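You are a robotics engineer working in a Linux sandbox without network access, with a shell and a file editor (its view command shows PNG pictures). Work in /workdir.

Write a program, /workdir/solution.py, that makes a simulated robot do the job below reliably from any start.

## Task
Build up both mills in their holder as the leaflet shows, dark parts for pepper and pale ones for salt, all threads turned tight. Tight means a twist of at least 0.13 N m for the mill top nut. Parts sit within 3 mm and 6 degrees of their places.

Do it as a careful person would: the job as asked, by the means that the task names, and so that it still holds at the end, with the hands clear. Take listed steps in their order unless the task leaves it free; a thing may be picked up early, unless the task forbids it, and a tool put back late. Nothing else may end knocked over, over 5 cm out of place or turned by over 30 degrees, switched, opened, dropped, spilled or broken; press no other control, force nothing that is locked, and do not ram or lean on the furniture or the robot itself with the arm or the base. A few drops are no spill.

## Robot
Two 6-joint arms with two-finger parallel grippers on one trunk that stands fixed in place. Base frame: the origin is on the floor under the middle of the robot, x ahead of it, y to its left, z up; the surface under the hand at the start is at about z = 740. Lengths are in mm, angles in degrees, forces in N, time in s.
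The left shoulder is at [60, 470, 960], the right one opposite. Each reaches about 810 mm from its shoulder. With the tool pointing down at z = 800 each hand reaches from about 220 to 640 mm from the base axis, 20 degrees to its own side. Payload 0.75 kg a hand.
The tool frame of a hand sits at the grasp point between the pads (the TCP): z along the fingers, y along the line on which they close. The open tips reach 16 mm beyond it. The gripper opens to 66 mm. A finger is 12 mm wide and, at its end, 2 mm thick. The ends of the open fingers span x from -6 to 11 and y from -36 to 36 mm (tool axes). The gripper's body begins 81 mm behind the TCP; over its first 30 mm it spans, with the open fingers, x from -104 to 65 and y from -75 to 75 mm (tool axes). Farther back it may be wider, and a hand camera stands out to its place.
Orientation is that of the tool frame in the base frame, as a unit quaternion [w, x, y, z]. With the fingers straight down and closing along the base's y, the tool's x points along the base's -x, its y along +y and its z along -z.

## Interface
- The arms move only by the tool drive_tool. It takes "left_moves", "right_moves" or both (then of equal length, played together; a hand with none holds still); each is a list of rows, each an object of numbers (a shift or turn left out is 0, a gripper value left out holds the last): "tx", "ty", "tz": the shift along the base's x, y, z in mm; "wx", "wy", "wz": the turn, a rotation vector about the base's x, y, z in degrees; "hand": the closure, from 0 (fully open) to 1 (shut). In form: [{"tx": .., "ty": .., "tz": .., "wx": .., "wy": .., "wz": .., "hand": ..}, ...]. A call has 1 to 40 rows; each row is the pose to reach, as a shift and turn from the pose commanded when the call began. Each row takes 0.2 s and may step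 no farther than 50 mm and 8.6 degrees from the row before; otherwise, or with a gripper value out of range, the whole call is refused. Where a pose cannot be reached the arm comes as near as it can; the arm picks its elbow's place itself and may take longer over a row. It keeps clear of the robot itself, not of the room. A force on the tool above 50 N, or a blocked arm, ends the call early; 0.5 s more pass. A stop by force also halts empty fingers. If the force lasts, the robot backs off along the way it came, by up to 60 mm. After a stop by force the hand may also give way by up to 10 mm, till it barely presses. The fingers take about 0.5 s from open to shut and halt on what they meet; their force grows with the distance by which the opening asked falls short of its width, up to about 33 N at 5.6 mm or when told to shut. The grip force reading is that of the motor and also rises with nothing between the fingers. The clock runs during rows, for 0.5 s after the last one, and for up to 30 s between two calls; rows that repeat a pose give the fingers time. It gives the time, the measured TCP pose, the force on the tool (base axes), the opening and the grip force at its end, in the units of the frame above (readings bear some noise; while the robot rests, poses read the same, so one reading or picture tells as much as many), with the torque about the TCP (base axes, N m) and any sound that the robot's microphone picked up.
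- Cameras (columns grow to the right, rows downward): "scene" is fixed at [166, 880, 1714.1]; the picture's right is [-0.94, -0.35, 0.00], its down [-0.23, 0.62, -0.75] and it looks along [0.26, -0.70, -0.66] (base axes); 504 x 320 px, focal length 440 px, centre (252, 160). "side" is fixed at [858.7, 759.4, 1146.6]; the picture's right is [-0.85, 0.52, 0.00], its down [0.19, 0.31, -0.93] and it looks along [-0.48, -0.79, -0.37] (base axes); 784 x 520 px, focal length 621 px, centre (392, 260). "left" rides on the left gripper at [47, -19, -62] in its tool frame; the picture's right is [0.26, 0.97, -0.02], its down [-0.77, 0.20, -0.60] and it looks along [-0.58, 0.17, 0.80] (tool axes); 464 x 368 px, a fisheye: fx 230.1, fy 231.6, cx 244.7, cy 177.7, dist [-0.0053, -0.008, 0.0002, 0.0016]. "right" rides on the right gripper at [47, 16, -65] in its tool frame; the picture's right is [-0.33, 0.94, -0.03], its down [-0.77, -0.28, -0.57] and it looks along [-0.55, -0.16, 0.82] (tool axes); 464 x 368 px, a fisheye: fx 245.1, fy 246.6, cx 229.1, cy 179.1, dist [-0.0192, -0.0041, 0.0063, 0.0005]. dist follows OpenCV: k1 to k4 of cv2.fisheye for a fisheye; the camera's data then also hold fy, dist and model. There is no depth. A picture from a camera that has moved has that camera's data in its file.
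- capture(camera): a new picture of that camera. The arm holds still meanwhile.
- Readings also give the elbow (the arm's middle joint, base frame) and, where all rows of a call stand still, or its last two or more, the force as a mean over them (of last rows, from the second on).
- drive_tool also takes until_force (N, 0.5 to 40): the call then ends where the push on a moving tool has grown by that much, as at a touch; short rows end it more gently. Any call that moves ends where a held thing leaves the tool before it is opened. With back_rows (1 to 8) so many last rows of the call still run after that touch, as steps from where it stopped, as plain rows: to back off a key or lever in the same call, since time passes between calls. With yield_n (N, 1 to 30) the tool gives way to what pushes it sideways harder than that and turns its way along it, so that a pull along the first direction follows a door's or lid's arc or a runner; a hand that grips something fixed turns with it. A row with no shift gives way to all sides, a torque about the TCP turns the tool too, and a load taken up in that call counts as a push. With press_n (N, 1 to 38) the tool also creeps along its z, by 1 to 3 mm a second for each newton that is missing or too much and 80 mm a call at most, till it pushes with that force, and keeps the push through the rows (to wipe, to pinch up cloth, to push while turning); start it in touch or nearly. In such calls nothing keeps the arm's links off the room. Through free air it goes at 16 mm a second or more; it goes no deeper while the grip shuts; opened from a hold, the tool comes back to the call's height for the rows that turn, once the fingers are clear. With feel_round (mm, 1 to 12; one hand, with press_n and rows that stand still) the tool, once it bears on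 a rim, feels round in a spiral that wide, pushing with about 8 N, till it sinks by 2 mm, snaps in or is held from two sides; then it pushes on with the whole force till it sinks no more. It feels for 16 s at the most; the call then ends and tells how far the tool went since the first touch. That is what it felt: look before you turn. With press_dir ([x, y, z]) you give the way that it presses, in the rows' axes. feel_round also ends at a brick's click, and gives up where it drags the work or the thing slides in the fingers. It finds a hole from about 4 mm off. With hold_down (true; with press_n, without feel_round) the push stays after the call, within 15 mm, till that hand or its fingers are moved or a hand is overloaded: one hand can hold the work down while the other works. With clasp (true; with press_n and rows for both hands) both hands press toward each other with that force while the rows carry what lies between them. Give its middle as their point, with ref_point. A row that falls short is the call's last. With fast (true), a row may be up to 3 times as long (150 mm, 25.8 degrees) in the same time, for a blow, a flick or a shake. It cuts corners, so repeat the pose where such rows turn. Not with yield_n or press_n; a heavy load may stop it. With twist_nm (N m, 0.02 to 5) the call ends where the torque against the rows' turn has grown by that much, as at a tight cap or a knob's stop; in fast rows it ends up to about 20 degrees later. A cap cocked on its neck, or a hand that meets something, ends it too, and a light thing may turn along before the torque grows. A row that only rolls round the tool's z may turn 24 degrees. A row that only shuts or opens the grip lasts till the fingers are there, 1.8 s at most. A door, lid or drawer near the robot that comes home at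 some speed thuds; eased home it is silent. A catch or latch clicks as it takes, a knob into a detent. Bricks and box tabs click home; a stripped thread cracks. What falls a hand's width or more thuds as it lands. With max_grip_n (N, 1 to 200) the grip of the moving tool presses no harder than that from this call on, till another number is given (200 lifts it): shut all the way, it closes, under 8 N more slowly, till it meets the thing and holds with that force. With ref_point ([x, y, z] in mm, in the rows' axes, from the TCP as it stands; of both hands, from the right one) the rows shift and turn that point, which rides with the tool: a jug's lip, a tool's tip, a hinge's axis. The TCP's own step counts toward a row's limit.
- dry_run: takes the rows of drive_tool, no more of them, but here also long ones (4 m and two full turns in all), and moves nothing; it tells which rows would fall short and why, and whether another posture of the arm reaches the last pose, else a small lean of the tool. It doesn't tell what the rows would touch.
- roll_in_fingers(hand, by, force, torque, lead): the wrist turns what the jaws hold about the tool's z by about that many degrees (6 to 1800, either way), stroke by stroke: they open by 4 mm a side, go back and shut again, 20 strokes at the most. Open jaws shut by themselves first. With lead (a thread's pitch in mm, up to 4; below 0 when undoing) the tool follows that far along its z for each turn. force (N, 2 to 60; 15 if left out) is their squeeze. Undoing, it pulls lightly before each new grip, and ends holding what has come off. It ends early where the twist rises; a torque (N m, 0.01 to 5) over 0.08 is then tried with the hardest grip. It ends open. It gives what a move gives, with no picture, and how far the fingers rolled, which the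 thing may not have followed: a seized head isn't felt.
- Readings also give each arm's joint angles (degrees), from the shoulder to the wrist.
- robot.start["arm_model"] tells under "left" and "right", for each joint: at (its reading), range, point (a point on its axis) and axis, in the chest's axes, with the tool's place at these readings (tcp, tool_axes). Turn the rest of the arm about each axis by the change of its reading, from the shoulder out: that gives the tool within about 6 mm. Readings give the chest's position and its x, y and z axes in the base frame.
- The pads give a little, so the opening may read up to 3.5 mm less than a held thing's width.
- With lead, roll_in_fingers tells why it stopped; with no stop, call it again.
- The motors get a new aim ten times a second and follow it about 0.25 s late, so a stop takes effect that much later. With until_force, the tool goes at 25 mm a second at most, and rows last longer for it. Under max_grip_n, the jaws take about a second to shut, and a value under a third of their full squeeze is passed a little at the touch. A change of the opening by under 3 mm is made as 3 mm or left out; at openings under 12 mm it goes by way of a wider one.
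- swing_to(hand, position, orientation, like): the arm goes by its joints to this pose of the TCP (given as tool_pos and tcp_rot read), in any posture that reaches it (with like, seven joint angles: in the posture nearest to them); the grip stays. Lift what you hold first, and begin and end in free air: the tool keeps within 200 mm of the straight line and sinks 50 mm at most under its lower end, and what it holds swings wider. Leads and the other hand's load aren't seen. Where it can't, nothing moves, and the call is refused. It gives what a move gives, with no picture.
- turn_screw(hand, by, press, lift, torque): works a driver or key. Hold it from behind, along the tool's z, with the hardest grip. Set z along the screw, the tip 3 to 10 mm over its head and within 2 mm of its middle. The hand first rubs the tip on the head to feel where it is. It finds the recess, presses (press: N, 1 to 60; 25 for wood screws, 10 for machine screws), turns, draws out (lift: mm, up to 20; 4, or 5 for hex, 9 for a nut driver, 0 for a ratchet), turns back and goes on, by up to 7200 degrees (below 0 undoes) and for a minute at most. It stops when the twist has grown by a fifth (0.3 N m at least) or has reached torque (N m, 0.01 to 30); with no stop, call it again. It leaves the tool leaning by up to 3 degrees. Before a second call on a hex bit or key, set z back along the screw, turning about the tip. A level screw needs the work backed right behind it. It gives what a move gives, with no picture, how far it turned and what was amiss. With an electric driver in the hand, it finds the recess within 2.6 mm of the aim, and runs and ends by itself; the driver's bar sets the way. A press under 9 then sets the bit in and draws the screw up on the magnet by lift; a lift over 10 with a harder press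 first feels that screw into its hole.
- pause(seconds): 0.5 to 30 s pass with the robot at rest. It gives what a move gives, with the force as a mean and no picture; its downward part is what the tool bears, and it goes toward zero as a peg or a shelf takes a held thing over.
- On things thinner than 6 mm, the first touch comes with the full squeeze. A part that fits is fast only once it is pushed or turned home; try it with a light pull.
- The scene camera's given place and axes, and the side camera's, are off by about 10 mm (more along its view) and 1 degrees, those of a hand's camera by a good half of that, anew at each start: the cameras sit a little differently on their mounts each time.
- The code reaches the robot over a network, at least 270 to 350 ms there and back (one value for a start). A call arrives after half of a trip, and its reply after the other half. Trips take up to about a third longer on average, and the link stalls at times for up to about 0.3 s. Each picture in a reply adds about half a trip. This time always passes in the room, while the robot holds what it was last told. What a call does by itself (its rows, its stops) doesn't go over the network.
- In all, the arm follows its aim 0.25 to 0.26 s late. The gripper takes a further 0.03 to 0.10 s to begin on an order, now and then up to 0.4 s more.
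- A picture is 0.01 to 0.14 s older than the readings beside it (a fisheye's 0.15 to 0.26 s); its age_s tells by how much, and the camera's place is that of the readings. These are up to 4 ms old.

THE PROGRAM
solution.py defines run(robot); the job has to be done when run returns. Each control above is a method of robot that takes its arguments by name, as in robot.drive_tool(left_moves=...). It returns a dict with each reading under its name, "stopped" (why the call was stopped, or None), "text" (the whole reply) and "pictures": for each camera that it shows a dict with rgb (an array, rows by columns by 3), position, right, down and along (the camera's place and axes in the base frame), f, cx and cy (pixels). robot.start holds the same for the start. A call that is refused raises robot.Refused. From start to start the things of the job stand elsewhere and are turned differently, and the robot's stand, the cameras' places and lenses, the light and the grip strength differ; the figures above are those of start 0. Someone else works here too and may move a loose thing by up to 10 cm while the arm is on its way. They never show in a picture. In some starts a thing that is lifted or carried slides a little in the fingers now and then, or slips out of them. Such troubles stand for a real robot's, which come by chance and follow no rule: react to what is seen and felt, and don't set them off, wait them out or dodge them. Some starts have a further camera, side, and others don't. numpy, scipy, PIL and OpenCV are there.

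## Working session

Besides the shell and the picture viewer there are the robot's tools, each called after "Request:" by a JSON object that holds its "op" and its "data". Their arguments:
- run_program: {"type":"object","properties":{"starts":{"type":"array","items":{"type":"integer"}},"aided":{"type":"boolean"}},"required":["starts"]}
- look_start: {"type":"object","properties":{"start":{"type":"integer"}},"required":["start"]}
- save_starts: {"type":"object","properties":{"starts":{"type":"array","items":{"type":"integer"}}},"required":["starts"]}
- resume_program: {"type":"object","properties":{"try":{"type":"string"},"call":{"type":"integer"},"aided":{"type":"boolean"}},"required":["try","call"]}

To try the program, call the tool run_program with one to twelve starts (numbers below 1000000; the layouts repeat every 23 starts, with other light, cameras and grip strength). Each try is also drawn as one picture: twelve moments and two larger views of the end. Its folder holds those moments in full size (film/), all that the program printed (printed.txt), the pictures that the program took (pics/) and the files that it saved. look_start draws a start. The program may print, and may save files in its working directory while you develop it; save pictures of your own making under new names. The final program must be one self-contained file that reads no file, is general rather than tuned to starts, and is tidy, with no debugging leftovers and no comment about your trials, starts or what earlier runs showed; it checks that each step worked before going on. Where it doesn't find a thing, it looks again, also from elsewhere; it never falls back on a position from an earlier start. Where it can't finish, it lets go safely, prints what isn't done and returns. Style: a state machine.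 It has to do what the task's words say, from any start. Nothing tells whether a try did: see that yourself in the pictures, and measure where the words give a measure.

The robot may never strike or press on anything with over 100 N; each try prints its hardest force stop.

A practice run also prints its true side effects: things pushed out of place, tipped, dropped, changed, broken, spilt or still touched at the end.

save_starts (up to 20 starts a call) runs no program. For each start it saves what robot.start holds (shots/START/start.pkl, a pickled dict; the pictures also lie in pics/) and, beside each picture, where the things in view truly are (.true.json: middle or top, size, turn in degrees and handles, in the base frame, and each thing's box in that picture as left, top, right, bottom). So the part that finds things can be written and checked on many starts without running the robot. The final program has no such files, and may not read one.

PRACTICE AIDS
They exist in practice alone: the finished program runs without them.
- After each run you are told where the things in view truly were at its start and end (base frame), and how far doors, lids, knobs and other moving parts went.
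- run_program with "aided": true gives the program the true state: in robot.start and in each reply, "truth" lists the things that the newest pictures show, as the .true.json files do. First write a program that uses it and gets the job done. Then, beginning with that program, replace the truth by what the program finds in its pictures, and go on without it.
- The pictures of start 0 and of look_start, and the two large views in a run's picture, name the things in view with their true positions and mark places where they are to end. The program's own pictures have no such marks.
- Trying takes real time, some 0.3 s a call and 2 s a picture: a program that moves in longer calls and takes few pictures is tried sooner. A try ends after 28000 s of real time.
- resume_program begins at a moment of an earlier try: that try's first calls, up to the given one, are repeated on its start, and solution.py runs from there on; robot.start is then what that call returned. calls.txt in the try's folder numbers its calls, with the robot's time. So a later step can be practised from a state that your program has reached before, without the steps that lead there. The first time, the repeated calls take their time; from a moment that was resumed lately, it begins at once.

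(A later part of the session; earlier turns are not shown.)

```bash
cd /workdir; wc -l src/*; cat src/h_job.py
```

```text
   143 src/a_geometry.py
   106 src/b_view.py
    75 src/c_calibrate.py
   257 src/d_shapes.py
   298 src/e_find.py
   187 src/f_arm.py
   236 src/g_plan.py
   695 src/h_job.py
     7 src/i_run.py
  2004 total


# ----------------------------------------------------------- state machine

# Where the right hand looks at the table from (the left one mirrors it): x, -y, azimuth, pitch, roll.
LOOKOUTS = [(320, 340, -60, 30, -150), (530, 460, 60, 15, -30), (550, 470, 20, 0, -90), (600, 180, -30, 30, 150),
            (600, 120, -10, 30, 150), (410, 310, 60, 15, 30), (300, 380, 20, 15, 0), (450, 80, -30, 15, 0),
            (540, 50, 40, 30, 120), (500, 80, 90, 15, 180), (300, 20, 40, 30, 120), (620, 300, 30, 30, 180),
            (620, 455, 20, 30, 180), (600, 400, 60, 30, -150)]
COARSE = (10, 6, 3, 1.5, 0.8)
# How plainly a part must show on its mill: more than an empty seat seems to.
SHOWS = {"shaft": 0.15, "ring": 0.14, "spring": 0.22, "body": 0.1, "guide": 0.17, "head": 0.21, "nut": 0.12}
LOOKS = 5  # at a mill, for a part that may have got onto it
EASE, PRESS, HOLD = -0.8, 0.2, 1.2  # how the hand bears on a nut, in degrees of the shoulder: about 0, 3 and 12 N
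LIGHT = 13  # N; in a harder grip, a nut that is turned levers its mill about
TIGHT, ENOUGH = 0.25, 0.19  # twists to read: what the task asks for, with room for the wrist's friction and noise
SQUARE = np.array([-0.04, 0, -1])  # the axis that a nut's outline shows when it sits square in the fingers
NARROWS = [(20, 0), (8, 0), (2, 4), (8, 7)]  # for a part that is hemmed in: the fingers' spare gap, the boxes' trim
BRISK = 5  # strokes that a nut surely runs free for
PATIENCE = 8  # recoveries for one part


class Job:
    """The job as a state machine: each state is a method that returns the next one."""

    def __init__(self, robot):
        self.robot, self.random = robot, np.random.default_rng(0)
        self.arms = [Arm(robot, side) for side in ("left", "right")]
        self.visits = collections.Counter()  # of each state, since the last part went on
        self.table = self.holder = self.boards = self.fixtures = None
        self.origin = self.workplace = None  # the holder as it stood at first, and as the building began
        self.stacks = {mill: [] for mill in MILLS}  # each mill's cup and the parts in it
        self.loose, self.decoys = [], []  # parts on the table; (kind, place) of what may be mistaken for one
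        self.arm = self.mill = self.part = self.grip = self.pose = self.spot = None  # the plan for one part
        self.axes = self.drop = self.tip = None  # how it is to go on, and the tip of its shaft
        self.gripped = None  # the part in the tool frame, while it is carried
        self.release = None  # the gap that frees the fingers, while they are round something
        self.checks = 0  # looks that are left for a part that may have got onto its mill
        self.strokes, self.tight = 0, False  # of a nut

    def step(self, state):
        """Run one state and return the next."""
        self.visits[state.__name__] += 1
        try:
            return state()
        except (Trouble, self.robot.Refused, ValueError, cv2.error) as trouble:
            print(f"{state.__name__}: {trouble}")
            return self.recover if state != self.finish else None

    # ---- what is known

    def built(self):
        return [self.holder] + sum(self.stacks.values(), [])

    def fitted(self):
        return [part for stack in self.stacks.values() for part in stack[1:]]

    def room(self, without=(), farthest=0, trim=0):
        things = [thing for thing in self.built() + self.loose if thing not in without]
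        return Room(self.table, things, self.fixtures, farthest, trim)

    def wanted(self):
        return [(kind, mill if kind in SHADED else None)
                for mill, stack in self.stacks.items() for kind in STEPS[len(stack[1:]):]]

    def missing(self, kind):
        """Whether the table lacks a part of this kind for the mill at hand."""
        item = kind, self.mill if kind in SHADED else None
        return [(part.kind, part.shade) for part in self.loose].count(item) < self.wanted().count(item)

    def anchor(self, mill):
        """What the mill's next part is centred on: the topmost of its cup, body and head."""
        return [thing for thing in self.stacks[mill] if thing.kind in ("cup", "body", "head")][-1]

    def seat(self, mill):
        """The mill's next part as it is to sit, and how far it has to come down to get there."""
        anchor, kind = self.anchor(mill), STEPS[len(self.stacks[mill]) - 1]
        height = SEATS[kind] + SHAPES[kind].height / 2 - SEATS.get(anchor.kind, 0)
        entry = SHAPES["cup" if kind == "shaft" else "shaft"].height - SEATS[kind]
        return Thing(kind, anchor.at(height), anchor.axes, anchor.scale), anchor.scale * entry

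    def take_holder(self, holder):
        """Note where the holder is; what is built in it goes along."""
        self.holder = holder
        for mill, stack in self.stacks.items():
            cup = Thing("cup", holder.world(CUPS[mill]), holder.axes, holder.scale)
            stack[:] = [cup] + [part.shifted(cup.middle - stack[0].middle) for part in stack[1:]]

    # ---- moves that the states share

    def go(self, arm, q, gap=None, held=None):
        if any(each.astray for each in self.arms):  # a stop resets the commands of both arms
            for each in self.arms:
                each.rise(each.pose[0][2] + 10)
        farthest = max(arm.pose[0][0], arm.chain.pose(q)[0][0])
        arm.follow(self.room(farthest=farthest).route(arm.chain, arm.q, q, gap or arm.gap, held, self.random), gap)

    def use(self, arm):
        """Work with this arm; any other gets out of the way."""
        self.arm = arm
        for other in self.arms:
            if other is not arm and abs(other.q - other.home).max() > 5:
                self.go(other, other.home)

    def look_from(self, point, axes, gap=None, held=None):
        """A view from this tool pose, or from as much higher as the hand needs to be clear."""
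        arm, room = self.arm, self.room(farthest=point[0])
        postures = [arm.chain.within_reach(point + rise * Z, axes) for rise in range(0, 100, 10)]
        clear = max(postures, key=lambda q: min(5, room.clearance(arm.chain, *arm.chain.pose(q), gap or arm.gap, held)))
        self.go(arm, clear, gap, held)
        return arm.look()

    def holds(self):
        return abs(self.arm.gap - self.grip.width + 0.7) < 2.5

    def check_grip(self):
        if not self.holds():
            raise Trouble(f"the {self.part.kind} isn't in the fingers")

    def measure_held(self, views):
        """See how the part sits in the fingers: about as it was gripped, unless it has plainly slid."""
        self.check_grip()
        held, views = self.gripped, [view.from_tool() for view in views]
        pivot, shaft = held.local(12 * Z)[2] + held.shape.height / 2, held.kind == "shaft"
        guesses = [copy.copy(held) for _ in range(6 if shaft else 1)]
        for number, guess in enumerate(guesses):
            guess.axes = held.axes @ turn(wrap(10 * number, 60) * Z)
        held = best_fit(guesses, views, (0.6, 0.6, 1), 1, spin=4, blurs=(5, 3, 2, 1.4, 1), pivot=pivot)
        self.grip.part = held
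        if held.kind == "spring":  # its coils fit almost any pose
            return
        guesses = [held] + [guess.shifted(-down * held.axis) for guess in guesses[::2]
                            for down in range(8, 60 if shaft else 9, 10) if held.margin < 0.25]
        slid = best_fit(guesses, views, 4, 8, spin=8, blurs=(14, 9, 5, 3, 2, 1.4, 1), pivot=pivot)
        if slid.margin > max(0.22, held.margin + 0.1, 1.35 * held.margin):
            self.grip.part = self.gripped = slid

    # ---- states

    def start(self):
        self.park()
        return self.survey

    def park(self):
        """Take the hands home: by a planned way or straight up first, in turns as long as there is trouble."""
        for arm in self.arms:
            if self.boards is not None and self.visits["recover"] % 2 == 0 and arm.pose[0][2] < 950:
                self.go(arm, arm.home)
            arm.rise(990)
            arm.follow([arm.home], 66)

    def survey(self):
        """Look over the whole table with both hands; the first time, this also calibrates them."""
        views, again = [], self.holder is not None or self.visits["survey"] > 1
        for arm in self.arms:
            sign = arm.chain.sign
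            for x, y, azimuth, pitch, roll in LOOKOUTS:
                point = np.array([x, -sign * y, 965])
                point = point + again * self.random.uniform(0, 0.2, 3) * ([450, -sign * 300, 1040] - point)
                arm.follow([arm.chain.within_reach(point, attitude(sign * azimuth, pitch, sign * roll), 604)], 66, 40)
                views.append(arm.look())
            arm.follow([arm.home])
        for _ in range(0 if self.holder else 2):
            self.table, agreeing = calibrate([arm.chain for arm in self.arms], views, self.table or TABLE)
            if agreeing < 100:
                raise Trouble("the hand cameras can't be calibrated")
        self.take_stock(views)
        return self.check if self.checks else self.choose

    def take_stock(self, views):
        """Find the holder, the mills, what stands round them and the parts that are still to be fitted."""
        volume = EdgeVolume(views, self.table)
        holder = find_holder(volume, views, self.holder, self.fitted())
        if holder is None:
            raise Trouble("the holder isn't to be seen")
        self.take_holder(holder)
        for mill, stack in self.stacks.items():
            if not still_stands(stack, views):
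                print(f"the {mill} mill has come apart")
                del stack[1:]
        self.boards, sockets, fittings = find_boards(volume, views, holder.scale)
        leaflet, stand = find_surroundings(views, self.table)
        self.fixtures, barred = np.r_[stand, fittings], np.r_[leaflet, stand, sockets]
        least = 0.25 if self.checks or self.visits["recover"] < 2 else 0.12
        self.loose = find_parts(volume, views, self.wanted(), self.built(), barred, self.loose, self.decoys, least)

    def choose(self):
        """Decide what comes next: the holder's place, then the parts in the leaflet's order."""
        nuts = [part for part in self.loose if part.kind == "nut"]
        fitted = [len(stack) - 1 for stack in self.stacks.values()]
        if min(fitted) == len(STEPS) or self.visits["pick"] > 2 * PATIENCE:
            return self.put_back if self.origin else self.finish
        if not max(fitted):
            self.workplace = self.holder
            if reach_needed(self.holder, [arm.chain for arm in self.arms], nuts) > 565 + 5 * self.visits["tow"]:
                return self.tow
        kind = STEPS[min(fitted)]
        pairs = [(mill, part) for mill, count in zip(MILLS, fitted) for part in self.loose
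                 if count == min(fitted) and part.kind == kind and part.shade in (mill, None)]
        if not pairs:
            raise Trouble(f"a {kind} isn't to be seen")
        plans = []
        for mill, part in pairs:
            room = self.room([part], part.middle[0])
            choices = [grip for grip in grips(part) if abs(grip.pitch) <= {"nut": 0, "shaft": 66}.get(kind, 48)]
            plans.append(best_transfer(room, self.arms, part, *self.seat(mill), choices, self.random) + (mill, part))
        # Each plan is weighed together with the one that it leaves for the other mill.
        score, *plan = max(zip(plans, plans[::-1]), key=lambda both: both[0][0] + max(0, both[1][0]) / 2)[0]
        self.mill, self.part = plan[-2:]
        if score < 0.3 - 0.3 * self.visits["rearrange"]:
            strayed = norm(self.workplace.world(CUPS[self.mill]) - self.stacks[self.mill][0].middle) > 12
            if kind == "nut" and strayed and self.visits["fetch"] < 2 + self.visits["rearrange"] // 2:
                return self.fetch
            return self.rearrange
        self.arm, self.grip, self.pose, self.spot = plan[:3] + [None]
        return self.pick

    def rearrange(self):
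        """Plan to put a part that can't go straight to its mill on a free spot, or else the part that is in its way."""
        part = self.part
        near = sorted(self.loose, key=lambda other: norm(other.middle - part.middle))
        narrows = NARROWS if self.visits["rearrange"] < 2 * PATIENCE - 1 else []
        for (spare, trim), count in itertools.product(narrows, range(len(near))):
            room = self.room(near[:count + 1], part.middle[0], trim)
            choices = [grip for grip in grips(part, spare)
                       if any(way for arm in self.arms for way in ways_to_pick(room, arm.chain, grip, part))]
            for self.spot in self.free_spots(part):
                _, *plan = best_transfer(room, self.arms, part, self.spot, 20, choices, self.random)
                if plan:
                    self.arm, self.grip, self.pose, self.part = plan + [near[count]]
                    return self.rearrange if count else self.pick
        self.decoys.append((part.kind, part.middle))
        raise Trouble(f"the {part.kind} can't be gripped")

    def free_spots(self, part):
        """The part on a free piece of the table in easy reach: upright, or else lying. A nut may change sides."""
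        taken = np.r_[self.boards, self.room([part]).points]
        lean = 30 if part.kind in SQUAT else 9
        swings = sorted(self.random.uniform(-110, 110, 4), key=abs)
        crossing = part.kind == "nut" and part.tilt < 40 and self.visits["put_aside"]
        for near in [self.anchor(self.mill), part] if crossing else [part]:
            shoulder = min((arm.chain.shoulder for arm in self.arms), key=lambda at: norm(at - near.middle))
            spots = self.random.uniform([270, 130, self.table], [480, 480, self.table], (200, 3)) * np.sign(shoulder)
            free = np.minimum([norm(taken - spot).min() for spot in spots], 60)
            spot = spots[np.argmax(free - abs(norm(spots - shoulder) - 480) / 5 - abs(spots - part.middle)[:, 1] / 6)]
            for tilt, swing in [(0, 0), (lean, 180), (lean, 0), *((90, swing) for swing in swings), (part.tilt, 0)]:
                axes = turn(tilt * heading(bearing(spot - shoulder) - 90 + swing))
                resting = spot + part.scale * part.shape.depth(axes[:, 2]) * Z
                for spare in (0, 10) if tilt else (0,):
                    yield Thing(part.kind, resting + spare * Z, axes, part.scale)

    def tow(self):
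        """Spread the fingertips in one cup and slide the empty holder to where both hands reach it from above."""
        nuts = [part for part in self.loose if part.kind == "nut"]
        room = self.room(self.built())
        tracks = tow_tracks(np.r_[self.boards, room.points], self.arms, self.holder, nuts, self.random)
        arm, poses = hold_in_cup(room, self.arms, tracks)
< truncated lines 269-415 >
...grip, seat, entry), key=merit, default=None)
        if way is None:
            raise Trouble(f"the {seat.kind} can't be put down as it is held")
        return way[1:]

    def let_go(self):
        """Free the fingers and draw them back."""
        gap, self.release, self.gripped = self.release, None, None
        self.arm.fingers(gap)
        point, axes = self.arm.pose
        self.arm.straight(point + 45 * unit(Z - 2 * axes[:, 2]), axes, 12)

    def put_aside(self):
        """Set the part down on a free spot: out of the way, or to be gripped anew."""
        arm, grip, room, self.checks = self.arm, self.grip, self.room(), 0
        for spot in filter(None, [self.spot, *self.free_spots(grip.part.moved(*arm.pose))]):
            if any(ways_to_put(room, arm.chain, grip, spot, 20)):
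                break
        axes, _ = self.way_to_put(spot, 20)
        self.go(arm, arm.chain.solve(*grip.tool(spot.middle + 25 * Z, axes)), held=grip.part)
        self.measure_held([arm.look()])
        arm.straight(*grip.tool(spot.middle + 12 * Z, axes))
        arm.advance(grip.part.middle, spot.middle, -Z, (6, 2, -1, -3))
        part = grip.part.moved(*arm.pose)
        self.loose.append(part)
        self.let_go()
        if spot.tilt > 10 or self.visits["recover"]:
            return self.start
        part.middle[2], part.axes = self.table + part.scale * part.shape.height / 2, turn_onto(part.axis, Z) @ part.axes
        return self.choose

    def aim(self):
        """Bring the part over its mill, and measure both from two sides."""
        arm, grip = self.arm, self.grip
        seat, entry = self.seat(self.mill)
        slid = norm(grip.part.at(grip.height) - 12 * Z) > 15
        if slid or not any(ways_to_put(self.room(), arm.chain, grip, seat, entry)):
            return self.put_aside
        self.axes, self.drop = self.way_to_put(seat, entry)
        point, axes = grip.tool(seat.middle + (entry + 12) * Z, self.axes)
        sight, target = arm.view.past(grip.part).from_tool(), seat.at(0) + np.outer(entry - np.arange(0, 30, 3), Z)
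        views = []
        for side in (-1, 1):
            places = [point + ahead * np.cross(axes[:, 1], Z) + side * (seat.shape.radius + aside) * axes[:, 1]
                      for aside in (16, 30, 45) for ahead in (np.clip(20 - grip.pitch, 0, 35), 0, -25)]
            place = max(places, key=lambda place: min(0.6, sight.sees((target - place) @ axes).mean()))
            views.append(self.look_from(place, axes, held=grip.part))
        self.measure_held(views)
        if seat.kind == "nut" and self.visits["put_aside"] < 4 and not self.nut_is_square(views):
            return self.put_aside
        views = [view.past(grip.part) for view in views]
        if not self.measure_mill(views) and seat.kind == "shaft":
            raise Trouble("the holder isn't where it was")
        if seat.kind != "shaft":
            self.measure_rod(views)
        self.checks, self.strokes, self.tight = LOOKS, 1, False
        return self.lower if seat.kind == "shaft" else self.thread

    def nut_is_square(self, views):
        """Whether the nut's axis is the tool's; one that is turned askew in the fingers levers its mill over."""
        nut = fit(copy.copy(self.grip.part), [view.from_tool() for view in views], 2, 6, blurs=(9, 5, 3, 2, 1.4, 1))
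        return angle(nut.axis, SQUARE) < 5

    def measure_mill(self, views, shift=(2.5, 2.5, 1)):
        """See where the mill stands, in two views also how high; tells whether it showed."""
        stack, anchor = self.stacks[self.mill], self.anchor(self.mill)
        guesses = [anchor.shifted(up * Z) for up in ((0, -4, 4) if len(views) > 1 else (0,))]
        seen = best_fit(guesses, views, shift, 0, blurs=COARSE, others=[part for part in stack if part is not anchor])
        if seen.margin > 0.22:
            stack[:] = [thing.shifted(seen.middle - anchor.middle) for thing in stack]
        return seen.margin > 0.22

    def measure_rod(self, views):
        shaft, *parts = self.stacks[self.mill][1:]
        shaft.buried = max([8] + [SEATS[part.kind] + part.shape.height for part in parts])
        shaft = fit(copy.copy(shaft), views, (2, 2, 0.7), 1, blurs=COARSE, pivot=0)
        if shaft.margin < 0.08:
            raise Trouble("the shaft isn't where it was")
        self.tip = shaft.at(shaft.shape.height)

    def thread(self):
        """Pass the part over the tip of its shaft; where it lands on the tip, try again a little beside."""
        arm, grip = self.arm, self.grip
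        seat, _ = self.seat(self.mill)
        point, axes = grip.tool(self.tip + seat.middle - seat.at(0) + 13 * Z, self.axes)
        self.go(arm, arm.chain.within_reach(point, axes, 604), held=grip.part)
        short = 0 if seat.kind == "nut" else 0.6
        for ahead, aside in ((0, 0), (-1.5, 0), (1.5, 0), (0, 1.5), (0, -1.5)):
            tip = self.tip + (ahead - short) * np.cross(axes[:, 1], Z) + aside * axes[:, 1]
            if seat.kind == "nut":
                held, self.gripped = self.gripped, None  # lifting a nut that has caught would lift the mill
                arm.advance(grip.part.at(0), tip, -Z, range(10, -7, -2), free=3)
                arm.bear(PRESS)
                arm.roll(360)
                self.part = grip.part.moved(*arm.pose)
                if (tip - self.part.at(0))[2] < 10 and self.nut_has_caught():
                    return self.regrip
                self.gripped = held
                arm.roll(-360)
            else:
                arm.advance(grip.part.at(0), tip, -Z, range(10, -9, -2), free=3)
                if (tip - arm.where(grip.part.at(0)))[2] > 4.3:
                    return self.lower
            arm.straight(point, axes)
        return self.lift

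    def nut_has_caught(self):
        """Whether the shaft holds the nut back when the arm sways gently, or else the mill's head goes along."""
        arm, nut, head = self.arm, self.grip.part, self.anchor(self.mill)
        arm.advance(nut.middle, arm.where(nut.middle) + 1.5 * Z, Z, (1, 0))
        eased, seen = arm.command, []
        for sway in (-0.5, 0.5):
            arm.drive([eased + sway * BASE] * 2)
            view, place = arm.look().past(nut), arm.where(nut.middle)
            along = head.shifted((place - head.middle) * [0.8, 0.8, 0])
            seen.append((place, best_fit([head, along], [view], (2, 2, 0), 0, blurs=COARSE[1:]).middle))
        arm.drive([eased] * 2)
        swayed, followed = np.diff(seen, axis=0)[0, :, :2]
        return norm(swayed) < 4 or followed @ swayed > 0.35 * swayed @ swayed

    def lower(self):
        """Bring the part down to its seat and let go of it."""
        arm, grip = self.arm, self.grip
        seat, entry = self.seat(self.mill)
        if seat.kind == "shaft":
            self.go(arm, arm.chain.solve(*grip.tool(seat.middle + (entry + 10) * Z, self.axes)), held=grip.part)
        pause = max(self.drop + 5, {"shaft": 16, "ring": 16, "body": 24}.get(seat.kind, 12))
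        stops = np.arange(pause, (arm.where(grip.part.at(0)) - seat.at(0))[2] - 2, 15)[::-1]
        if not arm.advance(grip.part.at(0), seat.at(0), -Z, stops, 7):
            return self.lift
        if seat.kind in ("shaft", "ring", "body"):
            view = arm.look()
            self.measure_held([view])
            self.measure_mill([view.past(grip.part)], (1, 1, 0.2) if seat.kind == "shaft" else (2, 2, 0.5))
            seat, _ = self.seat(self.mill)
            if not arm.advance(grip.part.at(0), seat.at(0), -Z, pause - np.array([2.5, 4.5, 6.5]), 5):
                return self.lift
        arm.feel_in(grip.part.at(0), seat.at(0) + self.drop * Z)
        self.check_grip()
        if (arm.where(grip.part.at(0)) - seat.at(0))[2] > self.drop + 3:
            return self.lift
        self.let_go()
        return self.check

    def inspect(self, seat, again):
        """Two close views of a place on a mill: from the handiest side at first, and later from any."""
        arm, room = self.arm, self.room()
        azimuth = bearing(seat.middle - arm.chain.shoulder)
        ways = [attitude(azimuth + askance, pitch) for pitch in (25, 35, 12, 0) for askance in (0, 30, -30, 60, -60)]
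        if again:
            self.random.shuffle(ways)
        place = seat.at(max(PINCHES[seat.kind][0]))
        pairs = [[(place + axes @ [0, side, -55], axes) for side in (-15, 15)] for axes in ways]
        best = max(pairs, key=lambda poses: min(0.6, room.ease(arm.chain, poses, 62)))
        return [self.look_from(*pose, 62) for pose in best]

    def check(self):
        """See that the part sits where it should; one that sits askew is loose again.

        Where it doesn't show, the hands look in turns, and the longer the table lacks it, the less plainly it must.
        """
        stack, looked, self.checks = self.stacks[self.mill], LOOKS - self.checks, self.checks - 1
        seat, _ = self.seat(self.mill)
        if looked and (seat.kind != "nut" or self.tight):
            self.use(next(arm for arm in self.arms if arm is not self.arm))
        views = self.inspect(seat, looked)
        stack.append(seat)
        self.measure_mill(views)
        seat = stack.pop()
        seat.buried = {"shaft": 7, "ring": 3, "body": 10}.get(seat.kind, -np.inf)
        home = fit(copy.copy(seat), views, (1, 1, 0.4), 1, blurs=COARSE[2:], others=stack, pivot=0)
        askew = fit(seat.shifted(4 * Z), views, 4, 6, blurs=COARSE, others=stack, pivot=0)
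        off = askew.middle[2] - home.middle[2] > 3.5 or askew.tilt > 7 and seat.kind != "spring"
        part = askew if off and askew.margin > max(0.2, home.margin + 0.05) else home
        shown, missing = coils(part, views) if part.kind == "spring" else part.margin, self.missing(part.kind)
        if shown < SHOWS[part.kind] * min(1, 1.15 - 0.15 * looked * missing):
            if missing:
                raise Trouble(f"the {part.kind} doesn't show on its mill")
            return self.choose
        if part.kind == "nut" and not self.tight:
            self.part, self.checks = part, LOOKS
            self.go(self.arm, self.arm.chain.within_reach(*self.over_nut(), 604))
            return self.regrip
        self.checks = 0
        if part is askew and not self.tight:
            part.shade = self.part.shade
            self.loose.append(part)
            return self.choose
        stack.append(home)
        self.visits.clear()
        if self.tight:
            self.measure_holder(views, home.middle)
        return self.choose

    def over_nut(self):
        """The upright tool pose just above the nut on its mill, with the wrist turned back."""
        return Grip(self.part, self.grip.height).tool(self.part.middle + 22 * Z, self.axes)

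    def regrip(self):
        """Open the fingers, turn them back, see where the nut has got to and take it again."""
        arm, self.release = self.arm, self.grip.width + 14
        arm.bear(EASE)
        arm.fingers(self.release)
        self.strokes += 1
        if self.strokes > 20:
            raise Trouble("the nut doesn't get tight")
        arm.roll(-360)
        if angle(arm.pose[1][:, 2], -Z) > 3:
            arm.straight(*self.over_nut(), 8)
            arm.roll(-360)
        upright = Thing("nut", self.part.middle, np.eye(3), self.part.scale)
        self.part = fit(upright, [arm.look()], (3, 3, 1.5), 0, blurs=COARSE)
        if self.part.margin < SHOWS["nut"]:
            raise Trouble("the nut isn't where it was")
        pinch = self.part.at(self.grip.height)
        stops = np.r_[np.arange(0, (arm.where(NUT_PINCH) - pinch)[2], 7)[:0:-1], 1, 0.5, 0]
        if not arm.advance(NUT_PINCH, pinch, -Z, stops, 6, free=12):
            raise Trouble("the fingers don't get round the nut")
        arm.shut(LIGHT)
        if arm.gap < self.grip.width - 5:
            raise Trouble("the nut isn't in the fingers")
        return self.screw if self.strokes <= BRISK else self.tighten

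    def screw(self):
        """Run the nut down by one stroke of the wrist."""
        self.arm.bear(PRESS)
        if self.arm.roll(360, twist_nm=0.15) and self.arm.twist < 0.13:
            return self.regrip
        self.strokes = BRISK
        self.let_go()
        return self.check

    def run_down(self):
        """Turn the nut step by step in a light grip, till the twist rises or the stroke ends."""
        arm, twists = self.arm, [0]
        arm.shut(LIGHT)
        while arm.can_roll and twists[-1] < 0.14 and sum(twists[-2:]) < 0.21 and sum(twists[-4:]) < 0.35:
            arm.roll(9)
            twists.append(arm.twist)
        return self.regrip

    def tighten(self):
        """Turn the nut in a hard grip till the wrist reads the full twist; fresh from a regrip, nothing else rubs.

        The longer the nut resists with less, the harder the hand bears down, to keep the holder from turning along.
        """
        arm, twists, firm = self.arm, [], 0
        arm.shut()
        while len(twists) < 40 and firm < 24:
            arm.roll(2.5)
            twists.append(arm.twist)
            if max(arm.twist - 0.07, sum(twists[-2:]) / 2) > TIGHT or firm > 13 and np.mean(twists[-6:]) > ENOUGH:
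                print(f"{self.mill} nut: tight, the wrist read {max(twists):.2f} N m")
                self.tight = True
                arm.follow([arm.q])
                self.let_go()
                return self.check
            if len(twists) > 3 and sum(twists[-3:]) < 0.24:
                return self.run_down if firm < 3 else self.regrip
            if arm.twist > 0.13:
                firm += 1
                if firm in (3, 9):
                    arm.bear(PRESS if firm == 3 else HOLD)
        return self.regrip

    def recover(self):
        """Get the hand free, without dropping what it carries, to see anew how things stand."""
        if self.gripped and self.holds():
            if self.visits["recover"] < PATIENCE + 3:
                self.spot = next(self.free_spots(self.part))
                return self.lift
            self.set_down()
        if self.release:
            self.let_go()
        if self.visits["recover"] > PATIENCE:
            return self.finish
        return self.check if self.checks == LOOKS else self.start

    def set_down(self):
        """Lower the part straight down till it rests on something."""
        part, self.gripped = self.grip.part.moved(*self.arm.pose), None
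        height = part.floor - self.table
        self.arm.advance(self.grip.part.middle, part.middle - height * Z, -Z, np.arange(0, height, 6)[::-1])

    def finish(self):
        """Say how far the job has got, and take the hands away."""
        for mill, stack in self.stacks.items():
            left = ", ".join(STEPS[len(stack[1:]):])
            print(f"{mill} mill:", f"not done, still to be fitted: {left}" if left else "built up and tight")
        if self.origin:
            print(f"not done: the holder is {norm(self.holder.middle - self.origin.middle):.0f} mm from its old place")
        self.park()
```

```bash
cd /workdir/tools; python3 tw.py 053_start27 2>&1 | cut -c1-220 | tail -60
```

```text
3_start27 42 70 90 117 
  R5(rel 125 H-112) T[3 5 4 5] g22.8 z11 L[37] 
  R6(rel 152 H-112) T[1 7 3 -1] g22.3 z12 L[17] 
  R7(rel -5 H-112) T[9 11 14 16 10 11 19 8 17 16 16 19 20 21 H5 17 26 18 25 23 30 6 -8 0] g37.2 z51 
  R8(rel -4 H-142)
3_start27 7 38 64 106 
  R5(rel 151 H-115) T[0 12 10 8 0] g22.8 z9 L[36] 
  R6(rel 179 H-115) T[4 0 -1 1] g22.3 z12 L[37] 
  R7(rel -32 H128) T[2 8 14 16 16 14 15 16 15 20 19 18 3 23 H20 28 19 20 20 9 2 0] g37.2 z55 
  R8(rel -32 H97)
```

```bash
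cd /workdir; sed -n 262,420p src/h_job.py
```

```text
        arm.straight(point + 18 * Z, axes)
        self.release = TOWING_GAP - 8
        arm.advance(TIPS, point + axes @ TIPS, -Z, (12, 7, 3, 0))
        arm.fingers(60, 8)
        if not TOWING_GAP < arm.gap < 55:
            raise Trouble("the fingers aren't in the cup")
        self.drag(poses)
        return self.choose

    def fetch(self):
        """Slide a holder that has strayed back to where the building began."""
        self.origin = self.origin or self.workplace
        self.slide_to(self.workplace)
        return self.choose

    def put_back(self):
        """Slide the holder back to its old place."""
        origin, holder = self.origin, self.holder
        if norm(origin.middle - holder.middle) < 35 and angle(origin.axes[:, 0], holder.axes[:, 0]) < 22:
            self.origin = None
        if not self.origin or self.visits["put_back"] > 7:
            return self.finish
        self.slide_to(self.origin)
        return self.put_back

    def slide_to(self, goal):
        """Slide the holder toward the goal by one of its cups, if may be by the one that has the farther to go."""
        farthest = max(goal.middle[0], self.holder.middle[0]) + 50
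        room = self.room(self.built(), farthest)
        track = track_to(goal, np.r_[self.boards, room.points], self.holder)
        arm, poses, pinch = hold_round_cup(room, self.room((), farthest), self.arms, track)
        self.use(arm)
        point, axes = poses[0]
        self.measure_holder([self.look_from(point - 50 * axes[:, 2], axes, 66)])
        self.release = 66
        if not arm.advance(CUP_PINCH, self.holder.world(pinch), axes[:, 2], (38, 28, 20, 13, 8, 4, 1.5, 0), 5):
            raise Trouble("the fingers don't get round the cup")
        arm.shut()
        if arm.gap < 55:
            raise Trouble("the cup isn't in the fingers")
        self.drag(poses)

    def drag(self, poses):
        """Take the gripped holder through these tool poses, let go of it and see from above where it has got to."""
        arm = self.arm
        point, axes = arm.pose
        holder = self.holder.moved(-point @ axes, axes.T)
        try:
            arm.haul(poses)
        except Trouble as trouble:
            print(f"the holder slides hard: {trouble}")
        arm.follow([arm.q], step=15)
        holder, pivot = holder.moved(*arm.pose), arm.where(12 * Z)
        holder.middle[2], holder.axes = self.holder.middle[2], turn(bearing(holder.axes[:, 0]) * Z)
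        self.take_holder(holder)
        self.let_go()
        axes = attitude(bearing(holder.middle - arm.chain.shoulder), 0)
        views = [self.look_from(holder.middle + axes @ [50, side, -210], axes, 66) for side in (-50, 50)]
        self.measure_holder(views, pivot)

    def measure_holder(self, views, pivot=None):
        """See where the holder is, which may have swung about a pivot; returns how far off it was."""
        old, swings = self.holder, [turn(a * Z) for a in range(-60, 61, 10)]
        guesses = [old] if pivot is None else [old.moved(pivot - swing @ pivot, swing) for swing in swings]
        holder = best_fit(guesses, views, (6, 6, 1), 0, spin=4, blurs=COARSE, others=self.fitted())
        if holder.margin < 0.15:
            raise Trouble("the holder isn't where it should be")
        self.take_holder(holder)
        return holder.middle - old.middle

    def pick(self):
        """Look at the part from close by and grip it."""
        arm, grip, (point, axes) = self.arm, self.grip, self.pose
        self.use(arm)
        room = self.room(farthest=self.part.middle[0])
        aside = max((point - 70 * axes[:, 2] + side * axes[:, 1] for side in (35, -35, 0)),
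                    key=lambda place: min(0.6, room.ease(arm.chain, [(place, axes)], grip.open)))
        views = [self.look_from(place, axes, grip.open) for place in (aside, point - 35 * axes[:, 2])]
        shifts = range(-8, 9, 4) if self.part.kind == "spring" else [0]  # one coil passes for the next
        part = best_fit([self.part.shifted(up * self.part.axis) for up in shifts], views, (3, 3, 2), 4, blurs=COARSE)
        like = likeness(part, views, self.table)
        if not self.part.studied and (like < (1 if part.kind == "nut" else 0.7) or part.tilt > 40):
            return self.study
        self.decoys.append((part.kind, self.part.middle))
        if like < 0.35:
            raise Trouble(f"the {part.kind} isn't where it was")
        pinch, self.release = grip.part.at(grip.height), grip.open
        arm.advance(pinch, part.at(grip.height), axes[:, 2], (24, 14, 7, 3, 0), 5)
        arm.shut()
        self.release = max(grip.width, arm.gap) + 9
        self.check_grip()
        self.decoys.pop()
        self.loose.remove(self.part)
        lean = arm.pose[1].T @ axes @ grip.part.axis * [1, 0, 1]
        point, axes = arm.pose
        swing = turn_onto(grip.part.axis, lean)
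        self.gripped = grip.part.moved((part.at(grip.height) - point) @ axes * [1, 0, 1] - swing @ pinch, swing)
        self.visits["aim"] = self.checks = 0
        return self.lift

    def study(self):
        """Views from one side can mislead: add some from all round, and plan anew if the part lies another way."""
        arm, part = self.arm, self.part
        room, views = self.room(farthest=part.middle[0]), [arm.view]
        for roll in range(-150, 151, 60):
            axes = attitude(bearing(part.middle - arm.chain.shoulder), 0, roll)
            for up in range(45, 130, 20):
                q = arm.chain.within_reach(part.middle + axes @ [35, 0, -up], axes)
                if room.clearance(arm.chain, *arm.chain.pose(q), 66) > 10:
                    self.go(arm, q, 66)
                    views += nearest_views([arm.look()], part.middle)
                    break
        ways = [part.axes, part.axes @ turn(180 * X), np.eye(3)] + ways_to_lie(part.kind)
        guesses = [fit(Thing(part.kind, part.middle, way, part.scale), views, 3, 8, blurs=COARSE) for way in ways]
        likes = [likeness(guess, views, self.table) for guess in guesses]
        best, part.studied = guesses[np.argmax(likes)], True
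        if max(likes) < max(0.45, likes[0] + 0.2 * (part.kind == "spring")) or angle(best.axis, part.axis) < 8:
            return self.pick
        part.middle, part.axes = best.middle, best.axes
        return self.choose

    def lift(self):
        """Lift the part off the table, or off a shaft that it won't go down, and see how it sits."""
        seat, entry = self.seat(self.mill)
        point, axes = self.arm.pose
        below = seat.middle + (entry + 12) * Z - self.arm.where(self.gripped.middle)
        rise = below[2] if norm(below[:2]) < 25 else min(35, self.table + 160 - point[2])
        self.arm.straight(point + max(rise, 0) * Z, axes, 12)
        self.measure_held([self.arm.look()])
        if rise > 20 and self.grip.part.moved(*self.arm.pose).floor < self.table + 20:
            return self.lift
        return self.put_aside if self.spot or self.visits["aim"] > 2 else self.aim

    def way_to_put(self, seat, entry):
        """The part's axes and its drop in the best way to put it down, from where the arm now is."""
        arm, grip = self.arm, self.grip

        def merit(way):
            q = arm.chain.solve(*grip.tool(seat.middle, way[1]))
            travel = 3 * arm.chain.sign * q[5] if seat.kind == "nut" and not self.spot else abs(q - arm.q).max()
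            return way[0] + min(q[2], 75) / 150 - travel / 600

        way = max(ways_to_put(self.room(), arm.chain, grip, seat, entry), key=merit, default=None)
        if way is None:
            raise Trouble(f"the {seat.kind} can't be put down as it is held")
        return way[1:]

    def let_go(self):
        """Free the fingers and draw them back."""
        gap, self.release, self.gripped = self.release, None, None
        self.arm.fingers(gap)
        point, axes = self.arm.pose
        self.arm.straight(point + 45 * unit(Z - 2 * axes[:, 2]), axes, 12)

    def put_aside(self):
        """Set the part down on a free spot: out of the way, or to be gripped anew."""
        arm, grip, room, self.checks = self.arm, self.grip, self.room(), 0
        for spot in filter(None, [self.spot, *self.free_spots(grip.part.moved(*arm.pose))]):
            if any(ways_to_put(room, arm.chain, grip, spot, 20)):
```

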